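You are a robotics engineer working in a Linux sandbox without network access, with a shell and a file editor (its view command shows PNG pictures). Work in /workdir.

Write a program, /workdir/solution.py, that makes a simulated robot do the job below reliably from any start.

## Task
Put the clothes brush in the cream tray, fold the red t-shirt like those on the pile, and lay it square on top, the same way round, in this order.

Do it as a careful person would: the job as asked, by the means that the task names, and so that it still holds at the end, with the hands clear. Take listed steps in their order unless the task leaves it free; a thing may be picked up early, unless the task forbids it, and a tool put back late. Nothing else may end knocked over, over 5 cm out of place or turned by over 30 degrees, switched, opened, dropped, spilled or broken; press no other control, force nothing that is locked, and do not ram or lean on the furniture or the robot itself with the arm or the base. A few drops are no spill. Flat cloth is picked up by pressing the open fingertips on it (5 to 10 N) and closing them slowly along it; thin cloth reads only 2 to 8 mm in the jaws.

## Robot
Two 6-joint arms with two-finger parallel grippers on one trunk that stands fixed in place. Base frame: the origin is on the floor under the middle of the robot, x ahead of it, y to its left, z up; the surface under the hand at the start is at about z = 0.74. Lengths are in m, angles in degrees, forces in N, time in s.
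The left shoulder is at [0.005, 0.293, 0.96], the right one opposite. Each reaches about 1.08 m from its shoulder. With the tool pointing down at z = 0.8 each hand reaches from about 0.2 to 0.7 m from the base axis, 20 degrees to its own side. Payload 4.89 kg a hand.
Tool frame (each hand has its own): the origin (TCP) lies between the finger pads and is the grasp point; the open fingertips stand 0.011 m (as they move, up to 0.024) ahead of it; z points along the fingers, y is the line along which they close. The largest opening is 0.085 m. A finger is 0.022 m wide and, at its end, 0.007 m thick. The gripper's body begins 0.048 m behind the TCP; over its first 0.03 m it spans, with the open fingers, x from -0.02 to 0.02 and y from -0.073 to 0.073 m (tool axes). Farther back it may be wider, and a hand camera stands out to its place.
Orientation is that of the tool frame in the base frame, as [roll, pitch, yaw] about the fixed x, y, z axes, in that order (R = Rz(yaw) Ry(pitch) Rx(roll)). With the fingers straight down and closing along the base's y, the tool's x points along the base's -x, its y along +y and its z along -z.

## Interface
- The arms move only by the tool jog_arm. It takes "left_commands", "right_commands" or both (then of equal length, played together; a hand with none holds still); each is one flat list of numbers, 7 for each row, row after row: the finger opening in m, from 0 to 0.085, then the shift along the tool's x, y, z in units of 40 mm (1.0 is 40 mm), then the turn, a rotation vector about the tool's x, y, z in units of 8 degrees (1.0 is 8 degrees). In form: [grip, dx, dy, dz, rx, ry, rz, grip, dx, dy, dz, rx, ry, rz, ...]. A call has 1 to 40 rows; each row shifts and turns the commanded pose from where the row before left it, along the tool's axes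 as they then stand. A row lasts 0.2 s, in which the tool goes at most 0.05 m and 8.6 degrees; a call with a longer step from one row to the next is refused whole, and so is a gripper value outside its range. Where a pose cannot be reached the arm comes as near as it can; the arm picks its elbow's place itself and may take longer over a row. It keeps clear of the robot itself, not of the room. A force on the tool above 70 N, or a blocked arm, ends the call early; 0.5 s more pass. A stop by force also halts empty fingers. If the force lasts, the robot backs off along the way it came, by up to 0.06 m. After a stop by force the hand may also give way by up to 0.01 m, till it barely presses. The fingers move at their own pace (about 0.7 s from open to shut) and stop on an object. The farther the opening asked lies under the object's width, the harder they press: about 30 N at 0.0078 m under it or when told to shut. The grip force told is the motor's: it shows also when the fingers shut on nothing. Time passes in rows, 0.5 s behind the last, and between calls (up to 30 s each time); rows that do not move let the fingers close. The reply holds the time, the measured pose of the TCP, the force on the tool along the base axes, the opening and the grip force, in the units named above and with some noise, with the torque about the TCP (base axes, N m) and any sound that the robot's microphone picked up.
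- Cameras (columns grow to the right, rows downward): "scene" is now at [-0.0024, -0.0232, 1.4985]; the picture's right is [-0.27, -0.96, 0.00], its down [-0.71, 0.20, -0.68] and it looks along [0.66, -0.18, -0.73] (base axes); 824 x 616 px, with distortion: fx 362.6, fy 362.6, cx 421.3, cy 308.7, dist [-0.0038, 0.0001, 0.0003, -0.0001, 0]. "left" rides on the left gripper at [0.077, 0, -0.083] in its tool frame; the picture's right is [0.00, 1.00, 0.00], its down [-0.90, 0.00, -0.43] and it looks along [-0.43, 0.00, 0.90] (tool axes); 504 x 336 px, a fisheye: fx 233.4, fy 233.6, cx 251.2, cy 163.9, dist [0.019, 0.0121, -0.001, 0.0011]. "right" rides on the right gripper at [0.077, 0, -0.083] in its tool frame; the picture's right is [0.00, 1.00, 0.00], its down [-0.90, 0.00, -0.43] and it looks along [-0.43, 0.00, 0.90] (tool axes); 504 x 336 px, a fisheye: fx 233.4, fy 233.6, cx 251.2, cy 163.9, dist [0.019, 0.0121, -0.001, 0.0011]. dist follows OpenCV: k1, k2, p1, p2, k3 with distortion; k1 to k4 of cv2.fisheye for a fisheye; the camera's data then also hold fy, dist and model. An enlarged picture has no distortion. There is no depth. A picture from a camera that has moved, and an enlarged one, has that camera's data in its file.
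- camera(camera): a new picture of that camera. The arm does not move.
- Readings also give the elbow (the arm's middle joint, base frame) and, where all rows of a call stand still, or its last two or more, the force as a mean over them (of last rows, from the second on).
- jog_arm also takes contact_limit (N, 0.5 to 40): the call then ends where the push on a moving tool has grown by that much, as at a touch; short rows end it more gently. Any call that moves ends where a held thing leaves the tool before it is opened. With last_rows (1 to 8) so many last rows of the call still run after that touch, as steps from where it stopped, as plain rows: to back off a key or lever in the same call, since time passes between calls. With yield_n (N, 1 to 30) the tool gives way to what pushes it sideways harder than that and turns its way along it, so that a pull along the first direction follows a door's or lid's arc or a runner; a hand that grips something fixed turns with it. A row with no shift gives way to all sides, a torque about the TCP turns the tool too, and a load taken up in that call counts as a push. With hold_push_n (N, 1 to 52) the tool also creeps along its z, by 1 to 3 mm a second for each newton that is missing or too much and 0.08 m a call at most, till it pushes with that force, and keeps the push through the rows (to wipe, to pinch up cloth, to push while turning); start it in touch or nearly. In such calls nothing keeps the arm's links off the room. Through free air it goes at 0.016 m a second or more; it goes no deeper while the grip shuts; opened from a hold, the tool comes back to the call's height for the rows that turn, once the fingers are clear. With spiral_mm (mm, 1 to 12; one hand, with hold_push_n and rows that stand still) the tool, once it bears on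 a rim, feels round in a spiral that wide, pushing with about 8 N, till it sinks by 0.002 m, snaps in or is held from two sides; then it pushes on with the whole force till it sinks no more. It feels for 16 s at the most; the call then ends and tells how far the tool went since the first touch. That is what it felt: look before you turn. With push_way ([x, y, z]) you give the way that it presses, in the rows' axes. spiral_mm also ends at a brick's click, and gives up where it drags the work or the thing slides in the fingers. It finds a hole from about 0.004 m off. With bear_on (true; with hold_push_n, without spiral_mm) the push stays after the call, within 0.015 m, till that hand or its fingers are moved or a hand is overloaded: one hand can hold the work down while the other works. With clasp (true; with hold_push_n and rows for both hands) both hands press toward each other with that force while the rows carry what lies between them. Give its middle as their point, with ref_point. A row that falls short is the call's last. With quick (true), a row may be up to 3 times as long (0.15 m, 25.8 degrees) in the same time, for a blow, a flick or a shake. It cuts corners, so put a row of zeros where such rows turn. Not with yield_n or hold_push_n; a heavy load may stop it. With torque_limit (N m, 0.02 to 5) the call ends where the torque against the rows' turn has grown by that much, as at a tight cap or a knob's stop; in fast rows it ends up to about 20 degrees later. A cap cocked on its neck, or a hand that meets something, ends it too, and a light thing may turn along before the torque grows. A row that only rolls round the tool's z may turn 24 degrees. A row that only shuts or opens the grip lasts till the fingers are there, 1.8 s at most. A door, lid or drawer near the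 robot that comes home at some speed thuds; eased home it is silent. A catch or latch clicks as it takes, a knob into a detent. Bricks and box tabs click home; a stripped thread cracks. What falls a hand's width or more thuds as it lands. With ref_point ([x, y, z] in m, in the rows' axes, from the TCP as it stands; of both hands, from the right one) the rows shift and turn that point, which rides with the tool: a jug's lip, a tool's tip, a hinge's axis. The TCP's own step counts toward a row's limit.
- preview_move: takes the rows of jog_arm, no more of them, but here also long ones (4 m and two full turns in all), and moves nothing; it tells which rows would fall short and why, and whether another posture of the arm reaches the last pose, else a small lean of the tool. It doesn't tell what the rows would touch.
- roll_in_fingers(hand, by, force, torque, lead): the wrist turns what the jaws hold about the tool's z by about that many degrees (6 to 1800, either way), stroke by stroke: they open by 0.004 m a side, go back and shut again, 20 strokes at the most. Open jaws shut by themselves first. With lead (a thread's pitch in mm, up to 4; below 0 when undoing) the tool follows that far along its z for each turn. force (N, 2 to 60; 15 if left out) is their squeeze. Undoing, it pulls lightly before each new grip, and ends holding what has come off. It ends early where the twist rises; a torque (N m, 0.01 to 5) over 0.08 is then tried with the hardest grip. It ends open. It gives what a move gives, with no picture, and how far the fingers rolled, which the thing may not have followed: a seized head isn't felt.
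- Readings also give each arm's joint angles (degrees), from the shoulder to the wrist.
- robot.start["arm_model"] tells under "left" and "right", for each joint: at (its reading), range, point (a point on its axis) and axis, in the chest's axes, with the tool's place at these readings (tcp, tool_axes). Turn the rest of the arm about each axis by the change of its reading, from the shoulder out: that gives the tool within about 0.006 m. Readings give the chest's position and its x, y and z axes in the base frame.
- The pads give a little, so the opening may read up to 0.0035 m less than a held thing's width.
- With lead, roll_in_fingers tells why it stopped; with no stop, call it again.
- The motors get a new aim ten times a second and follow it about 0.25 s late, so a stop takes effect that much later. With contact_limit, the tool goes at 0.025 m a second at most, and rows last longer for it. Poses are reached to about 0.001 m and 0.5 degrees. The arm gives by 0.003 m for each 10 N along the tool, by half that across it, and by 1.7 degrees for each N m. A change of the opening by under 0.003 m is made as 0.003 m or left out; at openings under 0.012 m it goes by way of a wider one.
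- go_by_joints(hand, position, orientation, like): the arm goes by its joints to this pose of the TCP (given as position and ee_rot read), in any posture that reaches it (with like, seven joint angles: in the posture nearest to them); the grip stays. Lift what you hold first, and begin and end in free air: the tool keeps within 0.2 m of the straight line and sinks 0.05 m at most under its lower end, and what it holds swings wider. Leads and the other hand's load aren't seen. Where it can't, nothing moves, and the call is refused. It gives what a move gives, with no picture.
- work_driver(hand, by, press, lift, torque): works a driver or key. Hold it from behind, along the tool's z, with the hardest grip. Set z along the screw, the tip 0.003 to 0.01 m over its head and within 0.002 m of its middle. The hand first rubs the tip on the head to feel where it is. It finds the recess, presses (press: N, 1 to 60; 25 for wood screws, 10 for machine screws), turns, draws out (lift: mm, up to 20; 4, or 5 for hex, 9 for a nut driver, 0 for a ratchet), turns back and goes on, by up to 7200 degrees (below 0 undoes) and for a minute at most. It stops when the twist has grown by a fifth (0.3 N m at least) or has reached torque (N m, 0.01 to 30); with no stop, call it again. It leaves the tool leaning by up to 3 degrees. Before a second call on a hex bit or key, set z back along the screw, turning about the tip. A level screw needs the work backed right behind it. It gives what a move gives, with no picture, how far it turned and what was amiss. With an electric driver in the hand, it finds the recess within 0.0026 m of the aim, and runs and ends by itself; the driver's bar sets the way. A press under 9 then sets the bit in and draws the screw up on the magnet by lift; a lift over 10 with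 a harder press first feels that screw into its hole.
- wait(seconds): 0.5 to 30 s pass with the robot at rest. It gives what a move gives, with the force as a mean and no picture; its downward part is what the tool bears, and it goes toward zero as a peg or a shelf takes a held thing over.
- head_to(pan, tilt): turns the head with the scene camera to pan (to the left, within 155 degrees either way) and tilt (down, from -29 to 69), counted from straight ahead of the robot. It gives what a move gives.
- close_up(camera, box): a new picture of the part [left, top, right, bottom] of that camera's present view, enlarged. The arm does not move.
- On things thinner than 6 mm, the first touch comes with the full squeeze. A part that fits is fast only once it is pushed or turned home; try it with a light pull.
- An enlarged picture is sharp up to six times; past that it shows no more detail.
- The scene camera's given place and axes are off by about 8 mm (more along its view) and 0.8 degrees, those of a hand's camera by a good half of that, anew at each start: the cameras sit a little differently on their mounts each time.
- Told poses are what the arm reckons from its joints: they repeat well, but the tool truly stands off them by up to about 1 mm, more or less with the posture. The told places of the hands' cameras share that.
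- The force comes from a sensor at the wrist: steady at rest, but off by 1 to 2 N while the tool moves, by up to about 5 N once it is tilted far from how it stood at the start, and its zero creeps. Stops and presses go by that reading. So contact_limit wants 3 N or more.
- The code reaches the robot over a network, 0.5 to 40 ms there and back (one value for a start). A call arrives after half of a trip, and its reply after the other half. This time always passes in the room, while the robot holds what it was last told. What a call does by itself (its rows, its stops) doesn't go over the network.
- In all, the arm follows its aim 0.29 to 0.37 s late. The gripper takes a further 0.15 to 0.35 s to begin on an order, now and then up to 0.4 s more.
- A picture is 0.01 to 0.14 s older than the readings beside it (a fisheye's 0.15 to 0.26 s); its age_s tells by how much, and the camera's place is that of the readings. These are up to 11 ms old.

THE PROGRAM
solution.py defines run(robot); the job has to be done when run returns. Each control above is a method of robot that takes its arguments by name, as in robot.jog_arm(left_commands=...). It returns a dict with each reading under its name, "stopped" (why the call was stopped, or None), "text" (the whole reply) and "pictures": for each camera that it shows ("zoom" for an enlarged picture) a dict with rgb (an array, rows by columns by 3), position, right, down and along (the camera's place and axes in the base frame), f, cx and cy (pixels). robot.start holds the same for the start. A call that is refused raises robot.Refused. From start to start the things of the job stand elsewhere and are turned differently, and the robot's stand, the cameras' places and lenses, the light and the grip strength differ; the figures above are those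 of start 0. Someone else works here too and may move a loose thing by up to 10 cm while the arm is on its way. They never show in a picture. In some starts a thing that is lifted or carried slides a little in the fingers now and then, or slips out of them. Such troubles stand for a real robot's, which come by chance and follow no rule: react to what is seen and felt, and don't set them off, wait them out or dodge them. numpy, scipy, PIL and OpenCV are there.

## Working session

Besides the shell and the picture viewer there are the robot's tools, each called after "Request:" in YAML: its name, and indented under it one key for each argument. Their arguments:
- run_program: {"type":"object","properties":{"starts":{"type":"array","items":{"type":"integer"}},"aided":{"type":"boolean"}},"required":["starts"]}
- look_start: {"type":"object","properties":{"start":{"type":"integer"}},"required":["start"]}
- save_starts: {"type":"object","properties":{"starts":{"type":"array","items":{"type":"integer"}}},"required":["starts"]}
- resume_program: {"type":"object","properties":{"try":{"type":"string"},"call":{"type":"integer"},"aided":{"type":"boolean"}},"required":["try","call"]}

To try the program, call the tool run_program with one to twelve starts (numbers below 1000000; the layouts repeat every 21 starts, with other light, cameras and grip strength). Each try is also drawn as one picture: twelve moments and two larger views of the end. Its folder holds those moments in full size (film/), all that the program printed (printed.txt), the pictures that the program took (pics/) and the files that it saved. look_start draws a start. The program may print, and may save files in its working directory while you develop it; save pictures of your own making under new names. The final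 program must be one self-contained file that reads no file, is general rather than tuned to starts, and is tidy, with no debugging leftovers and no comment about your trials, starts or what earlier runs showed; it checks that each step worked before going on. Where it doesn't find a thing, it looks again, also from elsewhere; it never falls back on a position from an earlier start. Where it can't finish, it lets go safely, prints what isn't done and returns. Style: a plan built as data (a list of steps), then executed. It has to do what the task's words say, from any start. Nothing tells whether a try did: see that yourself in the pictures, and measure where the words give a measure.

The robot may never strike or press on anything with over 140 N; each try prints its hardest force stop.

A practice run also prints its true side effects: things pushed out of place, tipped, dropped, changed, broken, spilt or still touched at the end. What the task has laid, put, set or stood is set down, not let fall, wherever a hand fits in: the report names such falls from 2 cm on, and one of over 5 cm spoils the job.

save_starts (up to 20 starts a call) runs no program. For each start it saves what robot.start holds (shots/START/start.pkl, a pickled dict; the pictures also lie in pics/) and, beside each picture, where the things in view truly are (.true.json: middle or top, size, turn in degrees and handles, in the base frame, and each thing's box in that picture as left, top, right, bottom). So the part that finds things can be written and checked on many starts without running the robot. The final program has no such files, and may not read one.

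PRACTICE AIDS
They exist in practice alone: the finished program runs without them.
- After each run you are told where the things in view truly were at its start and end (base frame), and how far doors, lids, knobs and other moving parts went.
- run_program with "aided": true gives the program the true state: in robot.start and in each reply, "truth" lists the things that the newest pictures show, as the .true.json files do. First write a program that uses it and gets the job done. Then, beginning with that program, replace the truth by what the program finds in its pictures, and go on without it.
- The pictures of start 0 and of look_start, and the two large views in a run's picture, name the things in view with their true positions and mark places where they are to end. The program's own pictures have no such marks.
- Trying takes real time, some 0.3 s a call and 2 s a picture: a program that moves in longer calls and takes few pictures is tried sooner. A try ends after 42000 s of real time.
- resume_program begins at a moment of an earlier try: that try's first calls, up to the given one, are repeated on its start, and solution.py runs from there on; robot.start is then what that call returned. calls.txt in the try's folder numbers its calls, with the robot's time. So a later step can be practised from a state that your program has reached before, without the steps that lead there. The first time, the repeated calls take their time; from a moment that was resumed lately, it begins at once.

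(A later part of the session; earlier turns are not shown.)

```bash
cd /workdir && cat src/s0_base.py src/s1_cloth.py
```

```text
"""Put the clothes brush in the tray, fold the red t-shirt and lay it square on the pile.

Lengths are in metres and angles in degrees; places are in the robot's base frame.
"""
from collections import Counter
from contextlib import suppress
from functools import cached_property
from itertools import cycle
from typing import Callable, NamedTuple

import cv2
import numpy as np
from scipy import ndimage
from scipy.optimize import least_squares
from scipy.spatial.transform import Rotation
from scipy.stats import siegelslopes

HANDS = ("left", "right")
OTHER = {"left": "right", "right": "left"}
SIDE = {"left": 1.0, "right": -1.0}
ARM_BASE = {h: np.array([0.06, 0.42 * SIDE[h], 0.96]) for h in HANDS}
REACH = 1.065
MAST, MAST_RADIUS = np.array([-0.12, 0.0]), 0.09
TABLE_Z = 0.74
UP = np.array([0.0, 0.0, 1.0])

# Sizes: length, width, height.
TABLE = (0.8, 1.5)
TRAY = (0.19, 0.10, 0.022)
BRUSH = (0.13, 0.042, 0.03)
PILE = (0.372, 0.286, 0.039)

# The flat t-shirt as (from the hem, to the side): hem corner, armpit, cuff ends, shoulder, collar tip, back of the neck.
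HALF_SHIRT = np.array([(0, 0.243), (0.43, 0.243), (0.415, 0.285), (0.543, 0.366), (0.648, 0.205), (0.693, 0.075), (0.675, 0)])
SHIRT = np.vstack([HALF_SHIRT, HALF_SHIRT[-2::-1] * [1, -1]])
SLEEVE_SPOTS = np.array([(0.595, 0.25), (0.595, -0.25)])

# The angle of the main axis of the lettering on the chest.
PRINT_SLANT = 2.7


class Setback(Exception):
    """A step did not work out; the message says what was seen or felt."""


# ---------------------------------------------------------------- plane geometry

def unit(angle):
    a = np.radians(angle)
    return np.stack([np.cos(a), np.sin(a)], -1)


def angle_of(v):
    v = np.asarray(v)
    return np.degrees(np.arctan2(v[..., 1], v[..., 0]))


def wrap(angle, period=360.0):
    return (angle + period / 2) % period - period / 2


def norm(v):
    return np.linalg.norm(v, axis=-1)


def above(xy, height):
    """The points at this height over the table."""
    xy = np.asarray(xy, float)[..., :2]
    return np.concatenate([xy, (TABLE_Z + height + 0 * xy[..., 0])[..., None]], -1)


def subdivided(corners, step):
    """Points along the sides of a polygon."""
    sides = zip(corners, np.roll(corners, -1, 0))
    return np.vstack([np.linspace(a, b, 1 + int(norm(b - a) / step), endpoint=False) for a, b in sides])


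class Frame(NamedTuple):
    """A place and a heading on the table; its own coordinates are (ahead, left)."""
    origin: np.ndarray
    yaw: float

    @property
    def ahead(self):
        return unit(self.yaw)

    @property
    def left(self):
        return unit(self.yaw + 90)

    def world(self, local):
        return self.origin + np.asarray(local, float) @ np.stack([self.ahead, self.left])

    def local(self, points):
        return (np.asarray(points, float)[..., :2] - self.origin) @ np.stack([self.ahead, self.left], 1)

    def at(self, ahead, left, height=0.0):
        return above(self.world([ahead, left]), height)

    def moved(self, ahead, left, turn=0.0):
        return Frame(self.world([ahead, left]), self.yaw + turn)

    def box(self, size, margin=0.0):
        return self.world((np.asarray(size[:2]) / 2 + margin) * [[1, 1], [1, -1], [-1, -1], [-1, 1]])

    def beyond(self, points, size):
        """How far the points lie outside a box of this size; below zero inside it."""
        excess = abs(self.local(points)) - np.asarray(size[:2]) / 2
        return norm(np.maximum(excess, 0)) + np.minimum(excess.max(-1), 0)


# ---------------------------------------------------------------- the arms

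class Pose(NamedTuple):
    """A hand's aim. What is None stays as it is.

    yaw is the heading of the slit between the fingers, tilt the level vector
    (in degrees) by which the fingertips lean out of the vertical.
    """
    pos: np.ndarray = None
    yaw: float = None
    tilt: np.ndarray = None
    grip: float = None

    def after(self, before):
        return Pose(*(b if a is None else np.asarray(a, float) for a, b in zip(self, before)))

    def towards(self, goal, share):
        return Pose(*(a + share * (b - a) for a, b in zip(self[:3], goal[:3])), goal.grip)

    def shifted(self, by):
        return self._replace(pos=self.pos + by)

    def raised_to(self, height):
        return self.shifted(max(TABLE_Z + height - self.pos[2], 0.002) * UP)

    @property
    def rotation(self):
        return tool_rotation(self.yaw, self.tilt)

    @property
    def along(self):
        return self.rotation.apply(UP)


UPRIGHT = np.zeros(2)
LINKS = [(0.062, 7), (0.066, 3), (0.048, 9), (0.048, 4), (0.048, 3), (0.045, 5), (0.027, 4), (0.018, 3), (0.022, 2)]
BALL_RADII = np.concatenate([np.full(count, radius) for radius, count in LINKS])
FINGER_BALLS = slice(-9, -2)
TILTS = np.array([(a, b) for a in range(-80, 81, 8) for b in range(-80, 81, 8) if np.hypot(a, b) <= 80], float)


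def tool_rotation(yaw, tilt):
    tilt = np.radians(tilt)
    lean = np.stack([tilt[..., 1], -tilt[..., 0], 0 * tilt[..., 0]], -1)
    turn = np.radians(yaw)[..., None] * UP
    return Rotation.from_rotvec(lean) * Rotation.from_rotvec(turn) * Rotation.from_rotvec([0, np.pi, 0])


def finger_reach(opening):
    """How far the fingertips stand ahead of the TCP."""
    return np.interp(opening, [0, 0.015, 0.03, 0.045, 0.06, 0.085], [0.0236, 0.0239, 0.0234, 0.0213, 0.0185, 0.0106])


def bearing(hand, point):
    return angle_of(np.asarray(point)[..., :2] - ARM_BASE[hand][:2])


def shortfall(hand, point):
    """The level step by which a point lies beyond the hand's reach."""
    way = point - ARM_BASE[hand]
    return max(norm(way[:2]) - np.sqrt(REACH ** 2 - way[2] ** 2), 0) * np.append(unit(angle_of(way)), 0)


def arm_posture(hand, pos, yaw, tilt):
    """For each yaw and tilt: a cost of the strain on the joints, and the middles of balls that cover the arm."""
    x, y, z = np.moveaxis(tool_rotation(yaw, tilt).as_matrix(), 2, 0)
    base = ARM_BASE[hand] + 0 * z
    wrist3 = pos - 0.242 * z
    radius = np.maximum(norm((wrist3 - base)[:, :2]), 0.14)
    heading = bearing(hand, wrist3) + SIDE[hand] * np.degrees(np.arcsin(0.134 / radius))
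    out = np.pad(unit(heading), ((0, 0), (0, 1)))
    aside = SIDE[hand] * np.cross(UP, out)
    link = SIDE[hand] * np.cross(z, aside)
    bend = norm(link)
    link /= np.maximum(bend, 1e-6)[:, None]
    wrist2 = wrist3 - 0.1 * link
    wrist1 = wrist2 + 0.134 * aside
    span = norm(wrist1 - base)
    lift = np.arctan2((wrist1 - base)[:, 2], ((wrist1 - base) * out).sum(1))
    lift += np.arccos(np.clip((span ** 2 + 0.425 ** 2 - 0.392 ** 2) / (2 * 0.425 * span), -1, 1))
    elbow = base + 0.425 * (np.cos(lift)[:, None] * out + np.sin(lift)[:, None] * UP)
    roll = np.degrees(np.arccos(np.clip(-(x * link).sum(1), -1, 1)))
    excess = [(span - 0.76, 600), (span - 0.805, 5e4), (0.33 - span, 600), (0.22 - span, 5e4), (0.25 - radius, 5e3),
              (0.5 - bend, 2e3), (roll - 160, 50), (abs(yaw - heading) - 160, 50), (-SIDE[hand] * bearing(hand, wrist3) - 90, 50)]
    strain = sum(weight * np.maximum(e, 0) for e, weight in excess)
    ends = [(base - 0.138 * aside, elbow - 0.138 * aside), (elbow - 0.15 * aside, elbow + 0.01 * aside), (elbow, wrist1),
            (wrist1 + 0.01 * aside, wrist2), (wrist2 - 0.025 * link, wrist3), (wrist3 - 0.025 * z, pos - 0.09 * z),
            (pos - 0.06 * z - 0.04 * y, pos - 0.06 * z + 0.04 * y), (pos - 0.03 * z, pos + 0.008 * z),
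            (pos - 0.095 * z + 0.04 * x, pos - 0.092 * z + 0.082 * x)]
    balls = np.concatenate([np.linspace(a, b, count, axis=1) for (a, b), (_, count) in zip(ends, LINKS)], 1)
    return strain, balls


def balls_at(hand, pose):
    return arm_posture(hand, pose.pos, np.array([pose.yaw]), np.array([pose.tilt]))[1][0]


def arm_gaps(postures, other):
    """The clearance between each of many postures of one arm and one posture of the other."""
    squared = (postures ** 2).sum(2)[..., None] + (other ** 2).sum(1) - 2 * postures @ other.T
    return (np.sqrt(np.maximum(squared, 0)) - BALL_RADII[:, None] - BALL_RADII).min((1, 2))


def clearance(poses):
    return arm_gaps(balls_at("left", poses["left"])[None], balls_at("right", poses["right"]))[0]


class Options(NamedTuple):
    """Poses that a hand could take, and what each of them costs."""
    pos: np.ndarray
    yaw: np.ndarray
    tilt: np.ndarray
    cost: np.ndarray


def options_near(pose):
    """Poses turned and leant about the fingertips."""
    turns = np.repeat([0.0, -15, 15, -35, 35, -60, 60], len(TILTS))
    leans = np.tile(TILTS, (7, 1))
    cost = 1.5 * abs(turns) + 0.5 * norm(leans) + 0.4 * abs(leans @ unit(pose.yaw))
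    turned = Pose(None, pose.yaw + turns, pose.tilt + leans)
    return Options(pose.pos + finger_reach(0) * (pose.along - turned.along), turned.yaw, turned.tilt, cost)


def resting_options(hand, now):
    """Upright poses high over the table and beside the robot."""
    turn, radius, height = (a.ravel() for a in np.meshgrid(np.arange(-30.0, 101, 10), np.arange(0.36, 0.85, 0.08), [0.28, 0.4]))
    pos = above(ARM_BASE[hand][:2] + radius[:, None] * unit(SIDE[hand] * turn), height)
    return Options(pos, SIDE[hand] * turn, np.zeros((len(pos), 2)), 20 * norm(pos - now.pos))


class Arms:
    """Moves both hands along straight legs; the tools lean as far as reach and clearance ask."""

    def __init__(self, robot):
        self.robot = robot
        self.reply = robot.start
        self.walls, self.things = [], {}
        self.holding = set()
        self.aim = {h: self.measured(h, float(np.clip(self.opening(h), 0, 0.085))) for h in HANDS}
        self.aim = {h: p._replace(grip=0.0) if self.squeeze(h) > 2.5 else p for h, p in self.aim.items()}  # DEV

    def opening(self, hand):
        return self.reply[hand + "_opening"]

    def squeeze(self, hand):
        return self.reply[hand + "_grasp_force"]

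    def force(self, hand):
        return np.array(self.reply[hand + "_wrist_force"], float)

    def measured(self, hand, grip=None):
        pos = np.array(self.reply[hand + "_position"], float)
        rotation = Rotation.from_euler("xyz", self.reply[hand + "_ee_rot"], degrees=True)
        z = rotation.apply(UP)
        tilt = np.degrees(np.arctan2(norm(z[:2]), -z[2])) * unit(angle_of(z))
        twist = (tool_rotation(0.0, tilt).inv() * rotation).as_rotvec(degrees=True)[2]
        return Pose(pos, bearing(hand, pos) + wrap(-twist - bearing(hand, pos)), tilt, grip)

    def room_cost(self, balls):
        """Grows as an arm comes near the table top, a thing on it, a wall or the head's mast."""
        floor = balls[..., 2] - BALL_RADII - TABLE_Z
        for size, frame in self.things.items():
            floor -= max(size[2], 0.035) * (frame.beyond(balls, size) < BALL_RADII + 0.01)
        floor[:, FINGER_BALLS] = 1.0
        cost = 4e3 * np.maximum(0.012 - floor.min(1), 0)
        for distance in [(balls[..., :2] - point) @ inward for point, inward in self.walls] + [norm(balls[..., :2] - MAST) - MAST_RADIUS]:
            gap = (distance - BALL_RADII).min(1)
            cost += 3e3 * np.maximum(0.03 - gap, 0) + 2e5 * np.maximum(-gap, 0)
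        return cost

    def choose(self, options, poses):
        """The cheapest of each hand's options. A hand without options stands at its pose, or gives way if it is empty."""
        balls = {h: balls_at(h, poses[h]) for h in HANDS if h not in options}
        short, best = {}, {}
        for hand, o in options.items():
            strain, postures = arm_posture(hand, o.pos, o.yaw, o.tilt)
            cost = o.cost + strain + self.room_cost(postures)
            order = np.argsort(cost)[:500]
            short[hand] = (order, cost[order], postures[order])
            best[hand], balls[hand] = order[0], postures[order[0]]
        if len(self.holding | set(options)) == 2 and arm_gaps(balls["left"][None], balls["right"])[0] < 0.035:
            for weight in (300, 1000, 5000):
                for hand, (order, cost, postures) in short.items():
                    k = np.argmin(cost + weight * np.maximum(0.035 - arm_gaps(postures, balls[OTHER[hand]]), 0))
                    best[hand], balls[hand] = order[k], postures[k]
        return {h: Pose(o.pos[best[h]], o.yaw[best[h]], o.tilt[best[h]], poses[h].grip) for h, o in options.items()}

    def effort(self, hand, pose):
        strain, balls = arm_posture(hand, pose.pos, np.array([pose.yaw]), np.array([pose.tilt]))
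        return (strain + self.room_cost(balls))[0]

    def eased(self, poses, hands, most):
        """The poses, with these hands leant and turned if they take more than this effort or crowd each other."""
        apart = len(self.holding | set(hands)) < 2 or clearance(poses) > 0.025
        if apart and all(self.effort(h, poses[h]) <= most for h in hands):
            return poses
        return {**poses, **self.choose({h: options_near(poses[h]) for h in hands}, poses)}

    def trace(self, legs, step):
        """The poses of both hands, row by row.

        A leg maps hands to poses. It may also give its own "step" (the way in
        one row), and "exact" if the tools are not to lean otherwise than told.
        """
        now, rows = dict(self.aim), []
        for leg in legs:
            hands = [h for h in HANDS if h in leg]
            goal = {h: leg.get(h, Pose()).after(now[h]) for h in HANDS}
            stations = [goal]
            if not leg.get("exact"):
                goal = self.eased(goal, hands, 5)
                count = int(max(max(norm(goal[h].pos - now[h].pos) / 0.07, abs(goal[h].yaw - now[h].yaw) / 25) for h in hands)) + 1
                between = ({h: now[h].towards(goal[h], k / count) for h in HANDS} for k in range(1, count))
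                between = [(poses, self.eased(poses, hands, 60)) for poses in between]
                stations = [eased for poses, eased in between if eased is not poses] + [goal]
            for station in stations:
                count = max(max(norm(station[h].pos - now[h].pos) / leg.get("step", step),
                                (abs(station[h].yaw - now[h].yaw) ** 1.5 + norm(station[h].tilt - now[h].tilt) ** 1.5) ** (2 / 3) / 8.2)
                            for h in hands)
                count = max(1, int(np.ceil(count - 1e-6)))
                rows += [{h: now[h].towards(station[h], k / count) for h in HANDS} for k in range(1, count + 1)]
                now = station
        return rows

    def give_way(self, hand, rows):
        """Take this empty hand aside if the other arm needs its room for these rows."""
        way = np.vstack([balls_at(OTHER[hand], row[OTHER[hand]]) for row in [self.aim] + rows[::-2]])

        def gaps(postures):
            return np.min([arm_gaps(postures, balls) for balls in way.reshape(-1, len(BALL_RADII), 3)], 0)

        if gaps(balls_at(hand, self.aim[hand])[None])[0] < 0.03:
            rest = resting_options(hand, self.aim[hand])
            crowding = 3e3 * np.maximum(0.12 - gaps(arm_posture(hand, *rest[:3])[1]), 0)
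            legs = [{hand: self.aim[hand].raised_to(0.2)}, self.choose({hand: rest._replace(cost=rest.cost + crowding)}, self.aim)]
            self.play([hand], self.trace(legs, 0.049))

    def commands(self, rows):
        """The rows as steps of jog_arm; one that turns a tool too far is halved."""
        now, pending, steps = self.aim, list(rows), []
        while pending:
            row = pending[0]
            turns = {h: (now[h].rotation.inv() * row[h].rotation).as_rotvec(degrees=True) for h in HANDS}
            if max(norm(t) for t in turns.values()) > 8.5:
                pending.insert(0, {h: now[h].towards(row[h], 0.5) for h in HANDS})
                continue
            shifts = {h: now[h].rotation.inv().apply(row[h].pos - now[h].pos) for h in HANDS}
            steps.append((row, {h: [float(v) for v in (row[h].grip, *shifts[h] / 0.04, *turns[h] / 8)] for h in HANDS}))
            now = pending.pop(0)
        return steps

    def move(self, *legs, step=0.049, pressing=False, **limits):
        """Go along the legs and tell whether the hands got there. A pressing hand is meant to lag behind its aim."""
        hands = [h for h in HANDS if any(h in leg for leg in legs)]
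        rows = self.trace(legs, step)
        for idle in set(HANDS) - set(hands) - self.holding:
            self.give_way(idle, rows)
            rows = [{**row, idle: self.aim[idle]} for row in rows]
        return self.play(hands, rows, pressing, **limits)

    def play(self, hands, rows, pressing=False, **limits):
        steps = self.commands(rows)
        for first in range(0, len(steps), 40):
            part = steps[first:first + 40]
            self.reply = self.robot.jog_arm(**{h + "_commands": [v for _, c in part for v in c[h]] for h in hands}, **limits)
            self.aim = dict(part[-1][0])
            reached = {h: self.measured(h, self.aim[h].grip) for h in hands}
            cut_short = bool(self.reply["stopped"]) or "out of reach" in self.reply["text"] or any(
                norm(p.pos - self.aim[h].pos) > 0.02 or (p.rotation.inv() * self.aim[h].rotation).magnitude() > 0.07
                for h, p in reached.items())
            if cut_short or not pressing:
                self.aim.update(reached)
            if cut_short:
                return False
        return True

    def unwind(self, hand):
        """Bring an arm that is stuck in its posture back, by its joints, to where it stood at first."""
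        start = self.robot.start
        with suppress(self.robot.Refused):
            self.reply = self.robot.go_by_joints(hand=hand, position=list(start[hand + "_position"]), orientation=list(start[hand + "_ee_rot"]),
                                                 like=list(start[hand + "_joint angles"]))
            self.aim[hand] = self.measured(hand, self.aim[hand].grip)

    def go(self, *legs, **options):
        """A move that has to get through."""
        if not self.move(*legs, **options):
            raise Setback(f"a move was cut short ({self.reply['stopped'] or 'out of reach'})")


# ---------------------------------------------------------------- handling cloth

def touching(pose, xy, height, opening):
    """The pose with its fingertips, open so wide, round this place and the lower one at this height over the table."""
    slopes = abs(pose.rotation.as_matrix()[..., 2, :2])
    foot = above(xy, height) + (0.009 * slopes[..., 0] + opening / 2 * slopes[..., 1])[..., None] * UP
    return pose._replace(pos=foot - finger_reach(opening)[..., None] * pose.along, grip=opening)


def pinch_options(hand, xy, pleat, firmness):
    """Poses with both fingertips level; firmness is how much the pleat's heading matters."""
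    yaw, lean = (a.ravel() for a in np.meshgrid(pleat + np.arange(-360.0, 361, 10), np.arange(-40.0, 41, 10)))
    poses = touching(Pose(None, yaw, lean[:, None] * unit(yaw)), xy, 0.004, 0.0)
    cost = firmness * abs(wrap(yaw - pleat, 180)) + 0.7 * abs(lean) + 0.1 * abs(yaw - bearing(hand, xy))
    return Options(poses.pos, yaw, poses.tilt, cost)


def press_and_shut(arms, spots, thickness, firmness):
    """Press the open fingertips on the cloth and shut them slowly."""
    poses = arms.choose({h: pinch_options(h, *spots[h], firmness) for h in spots}, arms.aim)
    height, opening, loose = {h: thickness - 0.002 for h in spots}, 0.05, list(spots)

    def at(rise, gap, sway=0.0, **more):
        return dict({h: touching(poses[h], spots[h][0] + sway * unit(poses[h].yaw), height[h] + rise, gap * (h in loose)) for h in spots}, **more)

    arms.go(at(0.09, opening), at(0.02, opening, exact=True))
    idle = {h: arms.force(h)[2] for h in spots}
    arms.move(at(0.006, opening, exact=True), at(0, opening, exact=True), pressing=True)
    for _ in range(8):
        missing = {h: 7.5 - arms.force(h)[2] + idle[h] for h in spots}
        if max(map(abs, missing.values())) < 2.3:
            break
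        for hand in spots:
            height[hand] -= np.clip(0.00033 * missing[hand], -0.004, 0.003)
        arms.move(at(0, opening, exact=True), pressing=True)
    # The fingers lock where they first meet resistance, so the pleat gets a moment to settle before they shut.
    gaps = [0.0375, 0.025, 0.015, 0.008, 0.008, 0.008, 0, 0, 0, 0]
    for _ in range(3):
        # A row that sways a little keeps its usual length instead of waiting for the fingers.
        shut = arms.move(*(at(0.00007 * k, gap, 0.0012 * (1 - k % 2), exact=True) for k, gap in enumerate(gaps)), pressing=True)
        loose, gaps = [h for h in loose if not shut or arms.squeeze(h) < 9], [0.012] + gaps[-6:]
        if not loose:
            break
        print("   loose", loose, shut, [(arms.opening(h), arms.squeeze(h)) for h in loose])  # DEV
    print("pinch", {h: (round(poses[h].yaw), round(norm(poses[h].tilt)), "z %.4f" % height[h], round(7.5 - missing[h], 1), arms.opening(h), arms.reply[h + "_grasp_force"]) for h in spots}, arms.reply["time"])  # DEV


def has_cloth(arms, hand):
    return arms.opening(hand) > 0.0012


def pinch(arms, spots, thickness=0.002, firmness=1.0):
    """Pinch the cloth up a little; again, farther in, where a hand comes up empty.

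    spots maps hands to a place and the heading into the cloth there, along which the pleat is to run.
    """
    for _ in range(3):
        press_and_shut(arms, spots, thickness, firmness)
        arms.move(dict({h: arms.aim[h].shifted(0.025 * UP) for h in spots}, exact=True))
        print("   lifted", {h: (arms.opening(h), arms.reply[h + "_grasp_force"]) for h in spots})  # DEV
        arms.holding |= {h for h in spots if has_cloth(arms, h)}
        spots = {h: (xy + 0.008 * unit(heading), heading) for h, (xy, heading) in spots.items() if h not in arms.holding}
        if not spots:
            return
    raise Setback("the fingers do not get hold of the cloth")


def let_go(arms, hands=HANDS, opening=0.03):
    """Open a little and draw the fingers out backwards."""
    back = {h: arms.aim[h].shifted(-0.045 * arms.aim[h].along)._replace(grip=opening) for h in hands}
    arms.move(dict({h: Pose(grip=opening) for h in hands}, exact=True), dict(back, exact=True, step=0.025),
              {h: back[h].shifted(0.05 * UP) for h in hands})
    arms.holding -= set(hands)


def carry(arms, *legs, **options):
    """A move with cloth in the hands that has to get through and keep the cloth."""
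    arrived = arms.move(*legs, **options)
    for hand in arms.holding:
        if not has_cloth(arms, hand):
            raise Setback(f"the {hand} hand has lost the shirt")
    if not arrived:
        raise Setback(f"a move with the shirt was cut short ({arms.reply['stopped'] or 'out of reach'})")


class Hold:
    """Cloth between both hands. Its frame lies midway between them, with the left hand on its left."""

    def __init__(self, arms):
        left, right = (arms.aim[h].pos[:2] for h in HANDS)
        self.arms, self.width = arms, norm(left - right)
        self.frame = Frame((left + right) / 2, wrap(angle_of(left - right) - 90))
        self.yaw = {h: arms.aim[h].yaw - self.frame.yaw for h in HANDS}
        self.tilt = {h: self.frame.local(self.frame.origin + arms.aim[h].tilt) for h in HANDS}

    def straighten_hands(self):
        self.yaw, self.tilt = {h: 0.0 for h in HANDS}, {h: UPRIGHT for h in HANDS}

    def at(self, frame, ahead, height, lean=0.0):
        """The leg that brings the hands level across the frame, or as near as both reach, the fingertips leaning ahead."""
        places = {h: frame.at(ahead, SIDE[h] * self.width / 2, height) for h in HANDS}
        short = sum(shortfall(h, places[h]) for h in HANDS)
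        return {h: Pose(places[h] - short, frame.yaw + self.yaw[h], frame.world(self.tilt[h] + [lean, 0]) - frame.origin) for h in HANDS}

    def tension(self):  # DEV
        across = self.arms.aim["left"].pos - self.arms.aim["right"].pos  # DEV
        return (self.arms.force("right") - self.arms.force("left")) @ across / norm(across) / 2  # DEV
  # DEV
    def lay(self, frame, way, step, opening):
        """Go along a way of (ahead, height, lean), slacken the cloth and let it go."""
        legs = [self.at(frame, *stop) for stop in way]
        self.width *= 0.965
        carry(self.arms, *legs, self.at(frame, *way[-1]), step=step)
        let_go(self.arms, opening=opening)

    def tauten(self, most, force):
        """Draw the hands apart till the cloth between them is taut."""
        arms, across = self.arms, np.append(Hold(self.arms).frame.left, 0)
        arms.move(dict({h: arms.aim[h].shifted(SIDE[h] * (most - self.width) / 2 * across) for h in HANDS}, exact=True), step=0.02, contact_limit=force)
        self.width = Hold(arms).width
        print("taut %.3f" % Hold(arms).width, "T %.1f" % self.tension(), arms.reply["time"])  # DEV
```

```bash
cd /workdir && cat src/s2_camera.py src/s3_find.py src/s4_shirt.py
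```

```text
# ---------------------------------------------------------------- pictures

class Picture:
    """A picture with its camera, whose told place is put right by a small turn and shift (mount)."""

    def __init__(self, data, mount=np.zeros(6), arm_balls=()):
        self.data = data
        self.arm_balls = arm_balls
        told = np.stack([data["right"], data["down"], data["along"]], 1)
        self.axes = told @ Rotation.from_rotvec(mount[:3]).as_matrix()
        self.position = np.asarray(data["position"]) + told @ mount[3:]
        self.shape = data["rgb"].shape[:2]

    def pixels(self, points):
        d = self.data
        x, y, z = np.moveaxis((np.asarray(points, float) - self.position) @ self.axes, -1, 0)
        a, b = x / np.maximum(z, 1e-3), y / np.maximum(z, 1e-3)
        if d.get("model") == "fisheye":
            off_axis = np.hypot(x, y) + 1e-12
            angle = np.arctan2(off_axis, z)
            scale = angle * np.polyval([*d["dist"][::-1], 1], angle ** 2) / off_axis
            a, b = x * scale, y * scale
        elif d.get("dist") is not None:
            k1, k2, p1, p2, k3 = d["dist"]
            a, b = np.clip(a, -20, 20), np.clip(b, -20, 20)
            r2 = np.minimum(a * a + b * b, 3)
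            radial = np.polyval([k3, k2, k1, 1], r2)
            a, b = a * radial + 2 * p1 * a * b + p2 * (r2 + 2 * a * a), b * radial + p1 * (r2 + 2 * b * b) + 2 * p2 * a * b
        return np.clip(np.stack([d["cx"] + d["f"] * a, d["cy"] + d.get("fy", d["f"]) * b], -1), -3e4, 3e4)

    def span(self, length, xy):
        """About how many pixels this length takes up at a place on the table."""
        return round(length * self.data["f"] / norm(above(xy, 0.0) - self.position))

    def sample(self, image, points):
        """The values of an image of this picture's size at a grid of points."""
        pixels = self.pixels(points).astype(np.float32)
        return cv2.remap(image.astype(np.float32), pixels[..., 0], pixels[..., 1], cv2.INTER_LINEAR)

    def cover(self, solids):
        """The pixels taken up by convex solids, each given by points."""
        mask = np.zeros(self.shape, np.uint8)
        for points in solids:
            points = points[(points - self.position) @ self.axes[:, 2] > 0.02]
            if len(points):
                cv2.fillConvexPoly(mask, cv2.convexHull(self.pixels(points).astype(np.int32)), 1)
        return mask > 0

    @cached_property
    def channels(self):
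        """The logarithms of red, green and blue."""
        return np.moveaxis(np.log(cv2.GaussianBlur(self.data["rgb"].astype(np.float32), (0, 0), 0.8) + 4), 2, 0)

    @cached_property
    def hidden(self):
        """The pixels that the arms may take up."""
        rims = []
        for balls in self.arm_balls:
            for middle, radius in zip(balls, BALL_RADII + 0.012):
                across = np.linalg.svd((middle - self.position)[None])[2][1:]
                rims.append(middle + radius * unit(np.arange(0, 360, 30)) @ across)
        return self.cover(rims)

    @cached_property
    def red(self):
        r, g, b = self.channels
        return (r - g - 1.2 * np.maximum(g - b, 0) > 0.4) & (r > np.log(22))


def block(frame, size, margin=0.0):
    """The corners of a box that stands on the table."""
    corners = frame.box(size, margin)
    return np.vstack([above(corners, 0.0), above(corners, size[2])])


def share_hidden(eye, points, postures, balls=slice(None)):
    """For each posture of an arm, the share of the points that it hides from the eye."""
    lengths = norm(points - eye)
    middles = postures[:, balls] - eye
    along = middles @ ((points - eye) / lengths[:, None]).T
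    nearest = np.clip(along, 0, lengths)
    squared = (middles ** 2).sum(2)[..., None] - 2 * nearest * along + nearest ** 2
    return (squared < (BALL_RADII[balls, None] + 0.02) ** 2).any(1).mean(1)


class Eyes:
    """The scene camera on the head, and the cameras on the hands."""

    def __init__(self, robot, arms):
        self.robot, self.arms = robot, arms
        self.mount = np.zeros(6)
        self.wide = self.look()

    def develop(self, data):
        return Picture(data, self.mount, [balls_at(h, self.arms.aim[h]) for h in HANDS])

    def look(self):
        self.wide = self.develop(self.robot.camera(camera="scene")["pictures"]["scene"])
        return self.wide

    def from_hand(self, hand):
        return Picture(self.robot.camera(camera=hand)["pictures"][hand])

    def turn_to(self, point):
        way = point - self.wide.position * UP
        self.robot.head_to(pan=float(angle_of(way)), tilt=float(min(np.degrees(np.arctan2(-way[2], norm(way[:2]))), 65)))
        return self.look()

    def close_up(self, points):
        """An enlarged picture that holds all the points; the head turns if it has to."""
        size = np.array(self.wide.shape[::-1])
        pixels = self.wide.pixels(points)
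        if (pixels < 0).any() or (pixels > size).any():
            pixels = self.turn_to(np.mean(points, 0)).pixels(points)
        box = np.clip([pixels.min(0), pixels.max(0)], 0, size)
        return self.develop(self.robot.close_up(camera="scene", box=[int(v) for v in box.ravel()])["pictures"]["zoom"])

    def step_aside(self, points, hands):
        """Take those of these hands aside that are low or hide one of the points, and tell whether they got there."""
        arms, options = self.arms, {}
        for hand in hands:
            now = arms.aim[hand]
            if now.pos[2] < TABLE_Z + 0.2 or share_hidden(self.wide.position, points, balls_at(hand, now)[None])[0] > 0:
                rest = resting_options(hand, now)
                options[hand] = rest._replace(cost=rest.cost + 600 * share_hidden(self.wide.position, points, arm_posture(hand, *rest[:3])[1]))
        return not options or arms.move({h: arms.aim[h].raised_to(0.2) for h in options}, arms.choose(options, arms.aim))

    def clear_view(self, corners, hands=HANDS):
        """Take these hands out of the way, then give a close-up of the space between the corners."""
        corners = np.asarray(corners)
        points = np.unique((2 * corners[:, None] + corners).reshape(-1, 3) / 3, axis=0)
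        if not self.step_aside(points, hands):
            for hand in reversed(hands):
                self.step_aside(points, [hand])
        return self.close_up(corners)


class Patch:
    """A square grid of places on the table."""

    def __init__(self, middle, half, cell):
        self.corner, self.cell = np.asarray(middle[:2]) - half, cell
        ticks = np.arange(0, 2 * half, cell)
        self.xy = self.corner + np.stack(np.meshgrid(ticks, ticks, indexing="ij"), -1)

    def read(self, values, xy):
        index = np.moveaxis((np.asarray(xy) - self.corner) / self.cell, -1, 0)
        return ndimage.map_coordinates(values, index, order=1, mode="nearest")


def largest_blob(mask):
    labels, count = ndimage.label(mask)
    return labels == 1 + np.argmax(np.bincount(labels.ravel())[1:]) if count else mask > 0


class Silhouette:
    """The largest red shape round a place, seen from above as if it lay at this height."""

    def __init__(self, picture, middle, blind=False, height=0.005, half=0.6, table=None):
        self.patch = Patch(middle, half, 0.0025)
        mask = picture.sample(picture.red & ~np.asarray(blind), above(self.patch.xy, height)) > 0.5
        if table is not None:
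            mask &= table.moved(-0.1, 0).beyond(self.patch.xy, (TABLE[0] + 0.2, TABLE[1])) < 0
        self.mask = ndimage.binary_fill_holes(largest_blob(ndimage.binary_opening(mask, np.ones((2, 2)))))
        self.points = self.patch.xy[self.mask]
        self.area = len(self.points) * self.patch.cell ** 2

    @cached_property
    def depths(self):
        inside, outside = (cv2.distanceTransform(m.astype(np.uint8), cv2.DIST_L2, 5) for m in (self.mask, ~self.mask))
        return ndimage.gaussian_filter((inside - outside).astype(float), 1.0) * self.patch.cell

    def depth(self, xy):
        """How far the places lie inside the outline; below zero outside it."""
        return self.patch.read(self.depths, xy)

    def extent(self, start, way, most=0.7):
        """How far the shape reaches from each start along the way."""
        lengths = np.arange(0, most, 0.001)
        return ((self.depth(np.asarray(start)[..., None, :] + lengths[:, None] * way) > 0) * lengths).max(-1)


# ---------------------------------------------------------------- finding the rigid things

def find_table(picture):
    """The table's middle and heading, from where its colour begins and ends. The view has to be on the table."""
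    sight = picture.axes[:, 2]
    middle = (picture.position + sight * (TABLE_Z - picture.position[2]) / sight[2])[:2]
    patch = Patch(middle, 1.15, 0.005)
    grid = above(patch.xy, 0.0)
    seen = picture.sample(~picture.hidden & ~ndimage.binary_dilation(picture.red, iterations=3), grid) > 0.99
    colours = np.stack([cv2.GaussianBlur(picture.sample(c, grid), (0, 0), 0.8) for c in picture.channels], -1)
    change = colours - np.median(colours[seen & (norm(patch.xy - middle) < 0.3)], axis=0)
    shade = change.mean(2)
    likeness = np.exp(-(norm(change - shade[..., None]) / 0.07) ** 2 - (shade / 0.5) ** 2)
    slope = np.stack(np.gradient(likeness), -1)
    at_edge = ndimage.binary_erosion(seen, iterations=4) & (norm(slope) > 0.02)
    places, slope = patch.xy[at_edge], slope[at_edge]
    ticks = np.arange(-1.6, 1.6, 0.005)

    def rise(way, among=slice(None)):
        votes = np.histogram((places[among] - middle) @ way, ticks, weights=slope[among] @ way)[0]
        return ndimage.gaussian_filter1d(votes, 1.2)

    yaws = np.arange(-70, 70, 0.25)
    votes = np.array([rise(unit(yaw)) for yaw in yaws]) * (abs(ticks[1:] + 0.4) < 0.32)
    best, front = np.unravel_index(np.argmax(votes), votes.shape)
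    table = Frame(middle, yaws[best]).moved(ticks[front] + 0.0025 + TABLE[0] / 2, 0)
    ends = ndimage.gaussian_filter1d(rise(table.left, abs(table.local(places)[:, 0]) < TABLE[0] / 2), 2.0)
    span = round(TABLE[1] / 0.005)
    return table.moved(0, ticks[np.argmax(ends[:-span] - ends[span:])] + TABLE[1] / 2)


def best_box(picture, image, height, size, patch, yaws, table):
    """The box in which the image stands out most from a band round it: the contrast, and the box's frame."""
    plan = picture.sample(image, above(patch.xy, height)) * (table.beyond(patch.xy, TABLE) < 0.0)
    plan = cv2.GaussianBlur(plan, (0, 0), 0.03 * size[0] / patch.cell)
    centre = (len(plan) - 1) / 2
    inner, outer = (tuple(int((s + band) / patch.cell) // 2 * 2 + 1 for s in size[1::-1]) for band in (0, 0.04))
    share = np.prod(inner) / np.prod(outer)
    best = (-np.inf, None)
    for yaw in yaws:
        turned = cv2.warpAffine(plan, cv2.getRotationMatrix2D((centre, centre), -float(yaw), 1), plan.shape)
        contrast = (cv2.blur(turned, inner) - cv2.blur(turned, outer)) / (1 - share)
        peak = np.unravel_index(np.argmax(contrast), contrast.shape)
        if contrast[peak] > best[0]:
            best = (contrast[peak], Frame(patch.corner + centre * patch.cell, yaw).moved(*(np.array(peak) - centre) * patch.cell))
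    return best


def find_box(picture, image, height, size, table, near, least, turn=90):
    """The frame of a box-shaped thing, sought near a place or on the whole table; None if none stands out enough."""
    patch = Patch(table.origin, 0.9, 0.006) if near is None else Patch(near, 0.16 + 0.7 * size[0], 0.004)
    rough = best_box(picture, image, height, size, patch, table.yaw + np.arange(-turn, turn, 6), table)[1]
    patch = Patch(rough.origin, 0.04 + 0.7 * size[0], 0.0015)
    contrast, frame = best_box(picture, image, height, size, patch, rough.yaw + np.arange(-6, 6.1, 0.5), table)
    print("   box", size, "contrast %.2f" % contrast, frame)  # DEV
    return frame if contrast > least else None


def on_table(picture, table):
    """The pixels that show the table top or what lies on it."""
    return picture.cover([above(subdivided(table.box(TABLE, -0.03), 0.05), 0.0)]) & ~picture.hidden


def creaminess(picture, table):
    """From 0 to 1 for each pixel, as it is lighter and warmer than the table."""
    r, g, b = picture.channels
    cream, shown = r - b + (r + g + b) / 6, on_table(picture, table) & ~picture.red
    if not shown.any():
        return np.zeros(picture.shape)
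    return np.clip((cream - np.median(cream[shown]) - 0.02) / 0.15, 0, 1) * (r > np.median(r[shown]) - 0.25) * (r - g < 0.6) * shown


def find_tray(picture, table, near=None, others=()):
    """The tray's frame. others are solids that may cover a part of it."""
    image = np.where(picture.cover(others), 0.45, creaminess(picture, table))
    return find_box(picture, image, 0.012, (TRAY[0] + 0.012, TRAY[1] + 0.01), table, near, 0.35)


def tray_has_moved(picture, table, tray, hand_pose):
    """Whether some of the tray shows outside its known place; the hand and the brush in it may hide the rest."""
    brush = block(Frame(hand_pose.pos[:2], hand_pose.yaw), (*BRUSH[:2], 0.06), 0.02) + (hand_pose.pos[2] - TABLE_Z - 0.04) * UP
    patch = Patch(tray.origin, 0.2, 0.002)
    cream = picture.sample(creaminess(picture, table) * ~picture.cover([brush]), above(patch.xy, 0.012)) > 0.5
    astray = ndimage.binary_opening(cream & (tray.beyond(patch.xy, TRAY) > 0.012), np.ones((5, 5)))
    print("   astray", astray.sum() * patch.cell ** 2)  # DEV
    return astray.sum() * patch.cell ** 2 > 0.001


def find_print(picture, guess, height):
    """The frame of the pale lettering on a red shirt's chest; None unless all of it shows near the guess."""
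    patch = Patch(guess.origin, 0.13, 0.002)
    green, cloth = (picture.sample(image, above(patch.xy, height)) for image in (picture.channels[1], picture.red))
    cloth = ndimage.binary_fill_holes(cloth > 0.5) & (norm(patch.xy - guess.origin) < 0.125)
    letters = patch.xy[cloth & (green > np.median(green[cloth]) + 0.8)] if cloth.any() else []
    if len(letters) < 500:
        return None
    spreads, axes = np.linalg.eigh(np.cov(letters.T))
    print("   print", len(letters), letters.mean(0), np.sqrt(spreads), "%.1f" % wrap(angle_of(axes[:, 0]), 180))  # DEV
    if abs(np.sqrt(spreads) - [0.025, 0.04]).max() > 0.006:
        return None
    return Frame(letters.mean(0), guess.yaw + wrap(angle_of(axes[:, 0]) - PRINT_SLANT - guess.yaw, 180))


def find_pile(picture, table, near, top, chest):
    """The pile by its outline, and more exactly by the top shirt's print if its frame on the pile (chest) is known."""
    image = np.where(picture.hidden, 0.4, ndimage.binary_fill_holes(picture.red))
    body = find_box(picture, image, 0.6 * top, np.add(PILE[:2], 0.8 * top - 0.026), table, near, 0.5, 36)
    for middle in (near, body and body.origin):
        if middle is not None and chest:
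            lettering = find_print(picture, Frame(middle, table.yaw).moved(*chest.origin), top)
            if lettering:
                return lettering.moved(0, 0, -chest.yaw).moved(*-chest.origin)
    # The sloping shoulders leave the far corners empty, which draws the best box back.
    return body and body.moved(0.01, 0)


def find_brush(picture, table, top, near=None):
    """The brush by its wooden back at the height top; if it has rolled over, by the wood and the dark bristles beside it."""
    shown, size = on_table(picture, table), np.add(BRUSH[:2], 0.004)
    r, g, b = picture.channels
    wood = np.clip((g - b - 0.5 * (r - g) - 0.17) / 0.25, 0, 1) * (r > np.log(50)) * shown
    upright = find_box(picture, wood, top - 0.005, size, table, near, 0.55)
    if upright is not None:
        return upright
    by_wood = ndimage.distance_transform_edt(~ndimage.binary_opening(wood > 0.7)) < picture.span(0.03, table.origin if near is None else near)
    bristles = by_wood & shown & ~picture.red & (picture.channels.max(0) < np.log(60))
    return find_box(picture, np.maximum(wood, bristles), top - 0.008, size, table, near, 0.38)


def find_fingertip(picture, pose):
    """The end of the nearer of two shut fingers: where it is, and where the picture shows it (None if it doesn't)."""
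    x, y, z = pose.rotation.as_matrix().T
    end = pose.pos + finger_reach(0) * z + 0.007 * y * np.sign(y @ (picture.position - pose.pos))
    across, along = np.meshgrid(np.arange(-0.065, 0.065, 0.0005), np.arange(-0.065, 0.065, 0.0005))
    grid = end + across[..., None] * x + along[..., None] * z
    pattern = np.ones((57, 81), np.float32)
    pattern[:33, 18:63] = 0
    match = cv2.matchTemplate(picture.sample(np.logaddexp(picture.channels.max(0), 3.0), grid), pattern, cv2.TM_CCOEFF_NORMED)
    row, column = np.unravel_index(np.argmax(match), match.shape)
    print("   tip %.2f" % match.max(), end, across[0, column + 40].round(4), along[row + 32, 0].round(4))  # DEV
    face_on = abs(y @ (end - picture.position)) > 0.7 * norm(end - picture.position)
    return end, picture.pixels(grid[row + 32, column + 40]) if face_on and match.max() > 0.78 else None


# ---------------------------------------------------------------- measuring the shirt

def hang_length(picture, top, pile):
    """How far the cloth hangs down below this point; None if the picture doesn't show it."""
    side = np.append(unit(angle_of(top - picture.position) + 90), 0)
    across, down = np.meshgrid(np.arange(-0.2, 0.2, 0.004), np.arange(0, top[2] - TABLE_Z + 0.04, 0.004))
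    cloth = largest_blob(picture.sample(picture.red & ~picture.cover([pile]), top + across[..., None] * side - down[..., None] * UP) > 0.5)
    return down[cloth].max() if cloth.sum() > 200 else None


def inside_edge(shirt, xy, inset):
    """The nearest place so far inside the outline, and the heading into the cloth there."""
    places = shirt.patch.xy[abs(shirt.depths - inset) < 0.002]
    if not len(places):
        raise Setback("the shirt is not where it was laid")
    spot = places[np.argmin(norm(places - xy))]
    ring = unit(np.arange(0, 360, 20))
    return spot, angle_of(shirt.depth(spot + 0.025 * ring) @ ring)


def find_tip(shirt, root, allowed=None):
    """Where to pinch the end of the cloth that lies farthest from the root, and the heading into the cloth."""
    points = shirt.points if allowed is None else shirt.points[allowed]
    if len(points) < 50:
        raise Setback("the shirt's end is not seen on the table")
    tip = points[np.argmax(norm(points - root))]
    heading = angle_of(shirt.points[norm(shirt.points - tip) < 0.05].mean(0) - tip)
    return tip + 0.028 * unit(heading), heading


def find_sleeves(shirt, line, width):
    """Where to pinch the sleeves of a shirt that hung between two hands and was laid down behind their line.

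    It lies doubled along that line, so its outline tells which two points were held.
    """
    across = np.linspace(-0.45, 0.45, 28) * width
    seen = shirt.extent(line.world([(0, s) for s in across]), -line.ahead)
    outline = subdivided(SHIRT, 0.012)
    inward = [0.38, 0] - outline[::2]
    holds = outline[::2] + 0.025 * inward / norm(inward)[:, None]
    best = None
    for left, right in holds[np.argwhere(abs(norm(holds[:, None] - holds) + 0.03 - min(width, 0.78)) < 0.07)]:
        fold, scale = Frame((left + right) / 2, angle_of(left - right) - 90), [1, width / norm(left - right)]
        depth, along = (fold.local(outline) * scale).T
        flaps = np.where(abs(along - across[:, None]) < 0.009, depth, 0)
        error = seen - abs(flaps).max(1)
        misfit = abs(error - np.median(error)).mean() + 0.15 * abs(np.median(error)) + 0.1 * abs(norm(left - right) - width)
        if best is None or misfit < best[0]:
            best = misfit, fold.local(SLEEVE_SPOTS) * scale, flaps, np.median(error), left, right
    if best is None or best[0] > 0.05 or abs(best[3]) > 0.16:
        raise Setback("the shirt does not lie open enough to tell its sleeves")
    print("   fit %.3f shift %.3f" % (best[0], best[3]), best[4], best[5], best[1].tolist(), "seen", seen[::3])  # DEV
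    spots, flaps, shift = best[1:4]
    found = {}
    for hand, (depth, along) in zip(HANDS, spots[np.argsort(-spots[:, 1])]):
        other_flap = np.interp(along, across, (-np.sign(depth) * flaps).max(1))
        if abs(along) < width / 2 - 0.13 and abs(depth) < other_flap + 0.02:
            raise Setback("a sleeve lies under other cloth")
        found[hand] = inside_edge(shirt, line.world([-abs(depth) - shift, along]), 0.022)
    return found


def square_up(shirt, frame, stations):
    """The frame at the middle of the cloth's near edge, and the cloth's reach to either side at these distances from it."""
    across = np.linspace(-0.18, 0.18, 19)
    for _ in range(4):
        sides = np.array([shirt.extent(frame.world([(s, 0) for s in stations]), SIDE[h] * frame.left, 0.45) for h in HANDS])
        frame = frame.moved(0, np.median(sides[0] - sides[1]) / 2)
        edge = 0.2 - shirt.extent(frame.world([(0.2, s) for s in across]), -frame.ahead, 0.4)
        slope, offset = siegelslopes(edge, across)
        frame = frame.moved(offset, 0, -np.degrees(np.arctan(slope)))
    print("   squared", frame, "edge", (edge - offset - slope * across)[::2], "sides", sides.tolist())  # DEV
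    if abs(edge - offset - slope * across).mean() > 0.012:
        raise Setback("the shirt's near edge is not straight")
    return frame, sides


def follow(shirt, frame, outline):
    """The frame near the given one that lays this piece of outline on the cloth's edge."""
    def misfit(move):
        return shirt.depth(frame.moved(*move).world(outline))

    rough = min(((0, left, 0) for left in np.arange(-0.1, 0.15, 0.01)), key=lambda move: abs(misfit(move)).mean())
    fit = least_squares(misfit, rough, loss="soft_l1", f_scale=0.003, x_scale=[0.01, 0.01, 3])
    print("   follow", fit.x, "%.4f" % abs(fit.fun).mean())  # DEV
    if abs(fit.fun).mean() > 0.008:
        raise Setback("the shirt no longer lies as it was laid")
    return frame.moved(*fit.x)


def find_letters(picture, shirt, height=0.005):
    """The places at which the pale lettering shows on the cloth."""
    green = picture.sample(picture.channels[1], above(shirt.patch.xy, height))
    inside = shirt.depths > 0.03
    return shirt.patch.xy[inside & (green > np.median(green[shirt.mask]) + 0.9)] if inside.any() else np.zeros((0, 2))


def pleated_area(picture, chest, height):
    """How much of the folded shirt's top round the lettering shows a pleat's dark line or the edge of its sheen."""
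    cell = 0.00125
    ahead, left = np.meshgrid(np.arange(-0.13, 0.09, cell), np.arange(-0.13, 0.1, cell), indexing="ij")
    red, green = (picture.sample(channel, above(chest.world(np.stack([ahead, left], -1)), height)) for channel in picture.channels[:2])
    letters = (green > np.median(green) + 0.8) & (abs(ahead) < 0.08) & (abs(left) < 0.1)
    plain = ndimage.distance_transform_edt(~letters) * cell > 0.015
    light, sheen = (ndimage.gaussian_filter(image, (1, 3)) for image in ((red + green) / 2, green - red))
    lines = (ndimage.grey_closing(light, (9, 1)) - light > 0.2) | (abs(ndimage.gaussian_filter(sheen, 1, order=(1, 0))) > 0.06)
    return (lines & plain).sum() * cell ** 2
```

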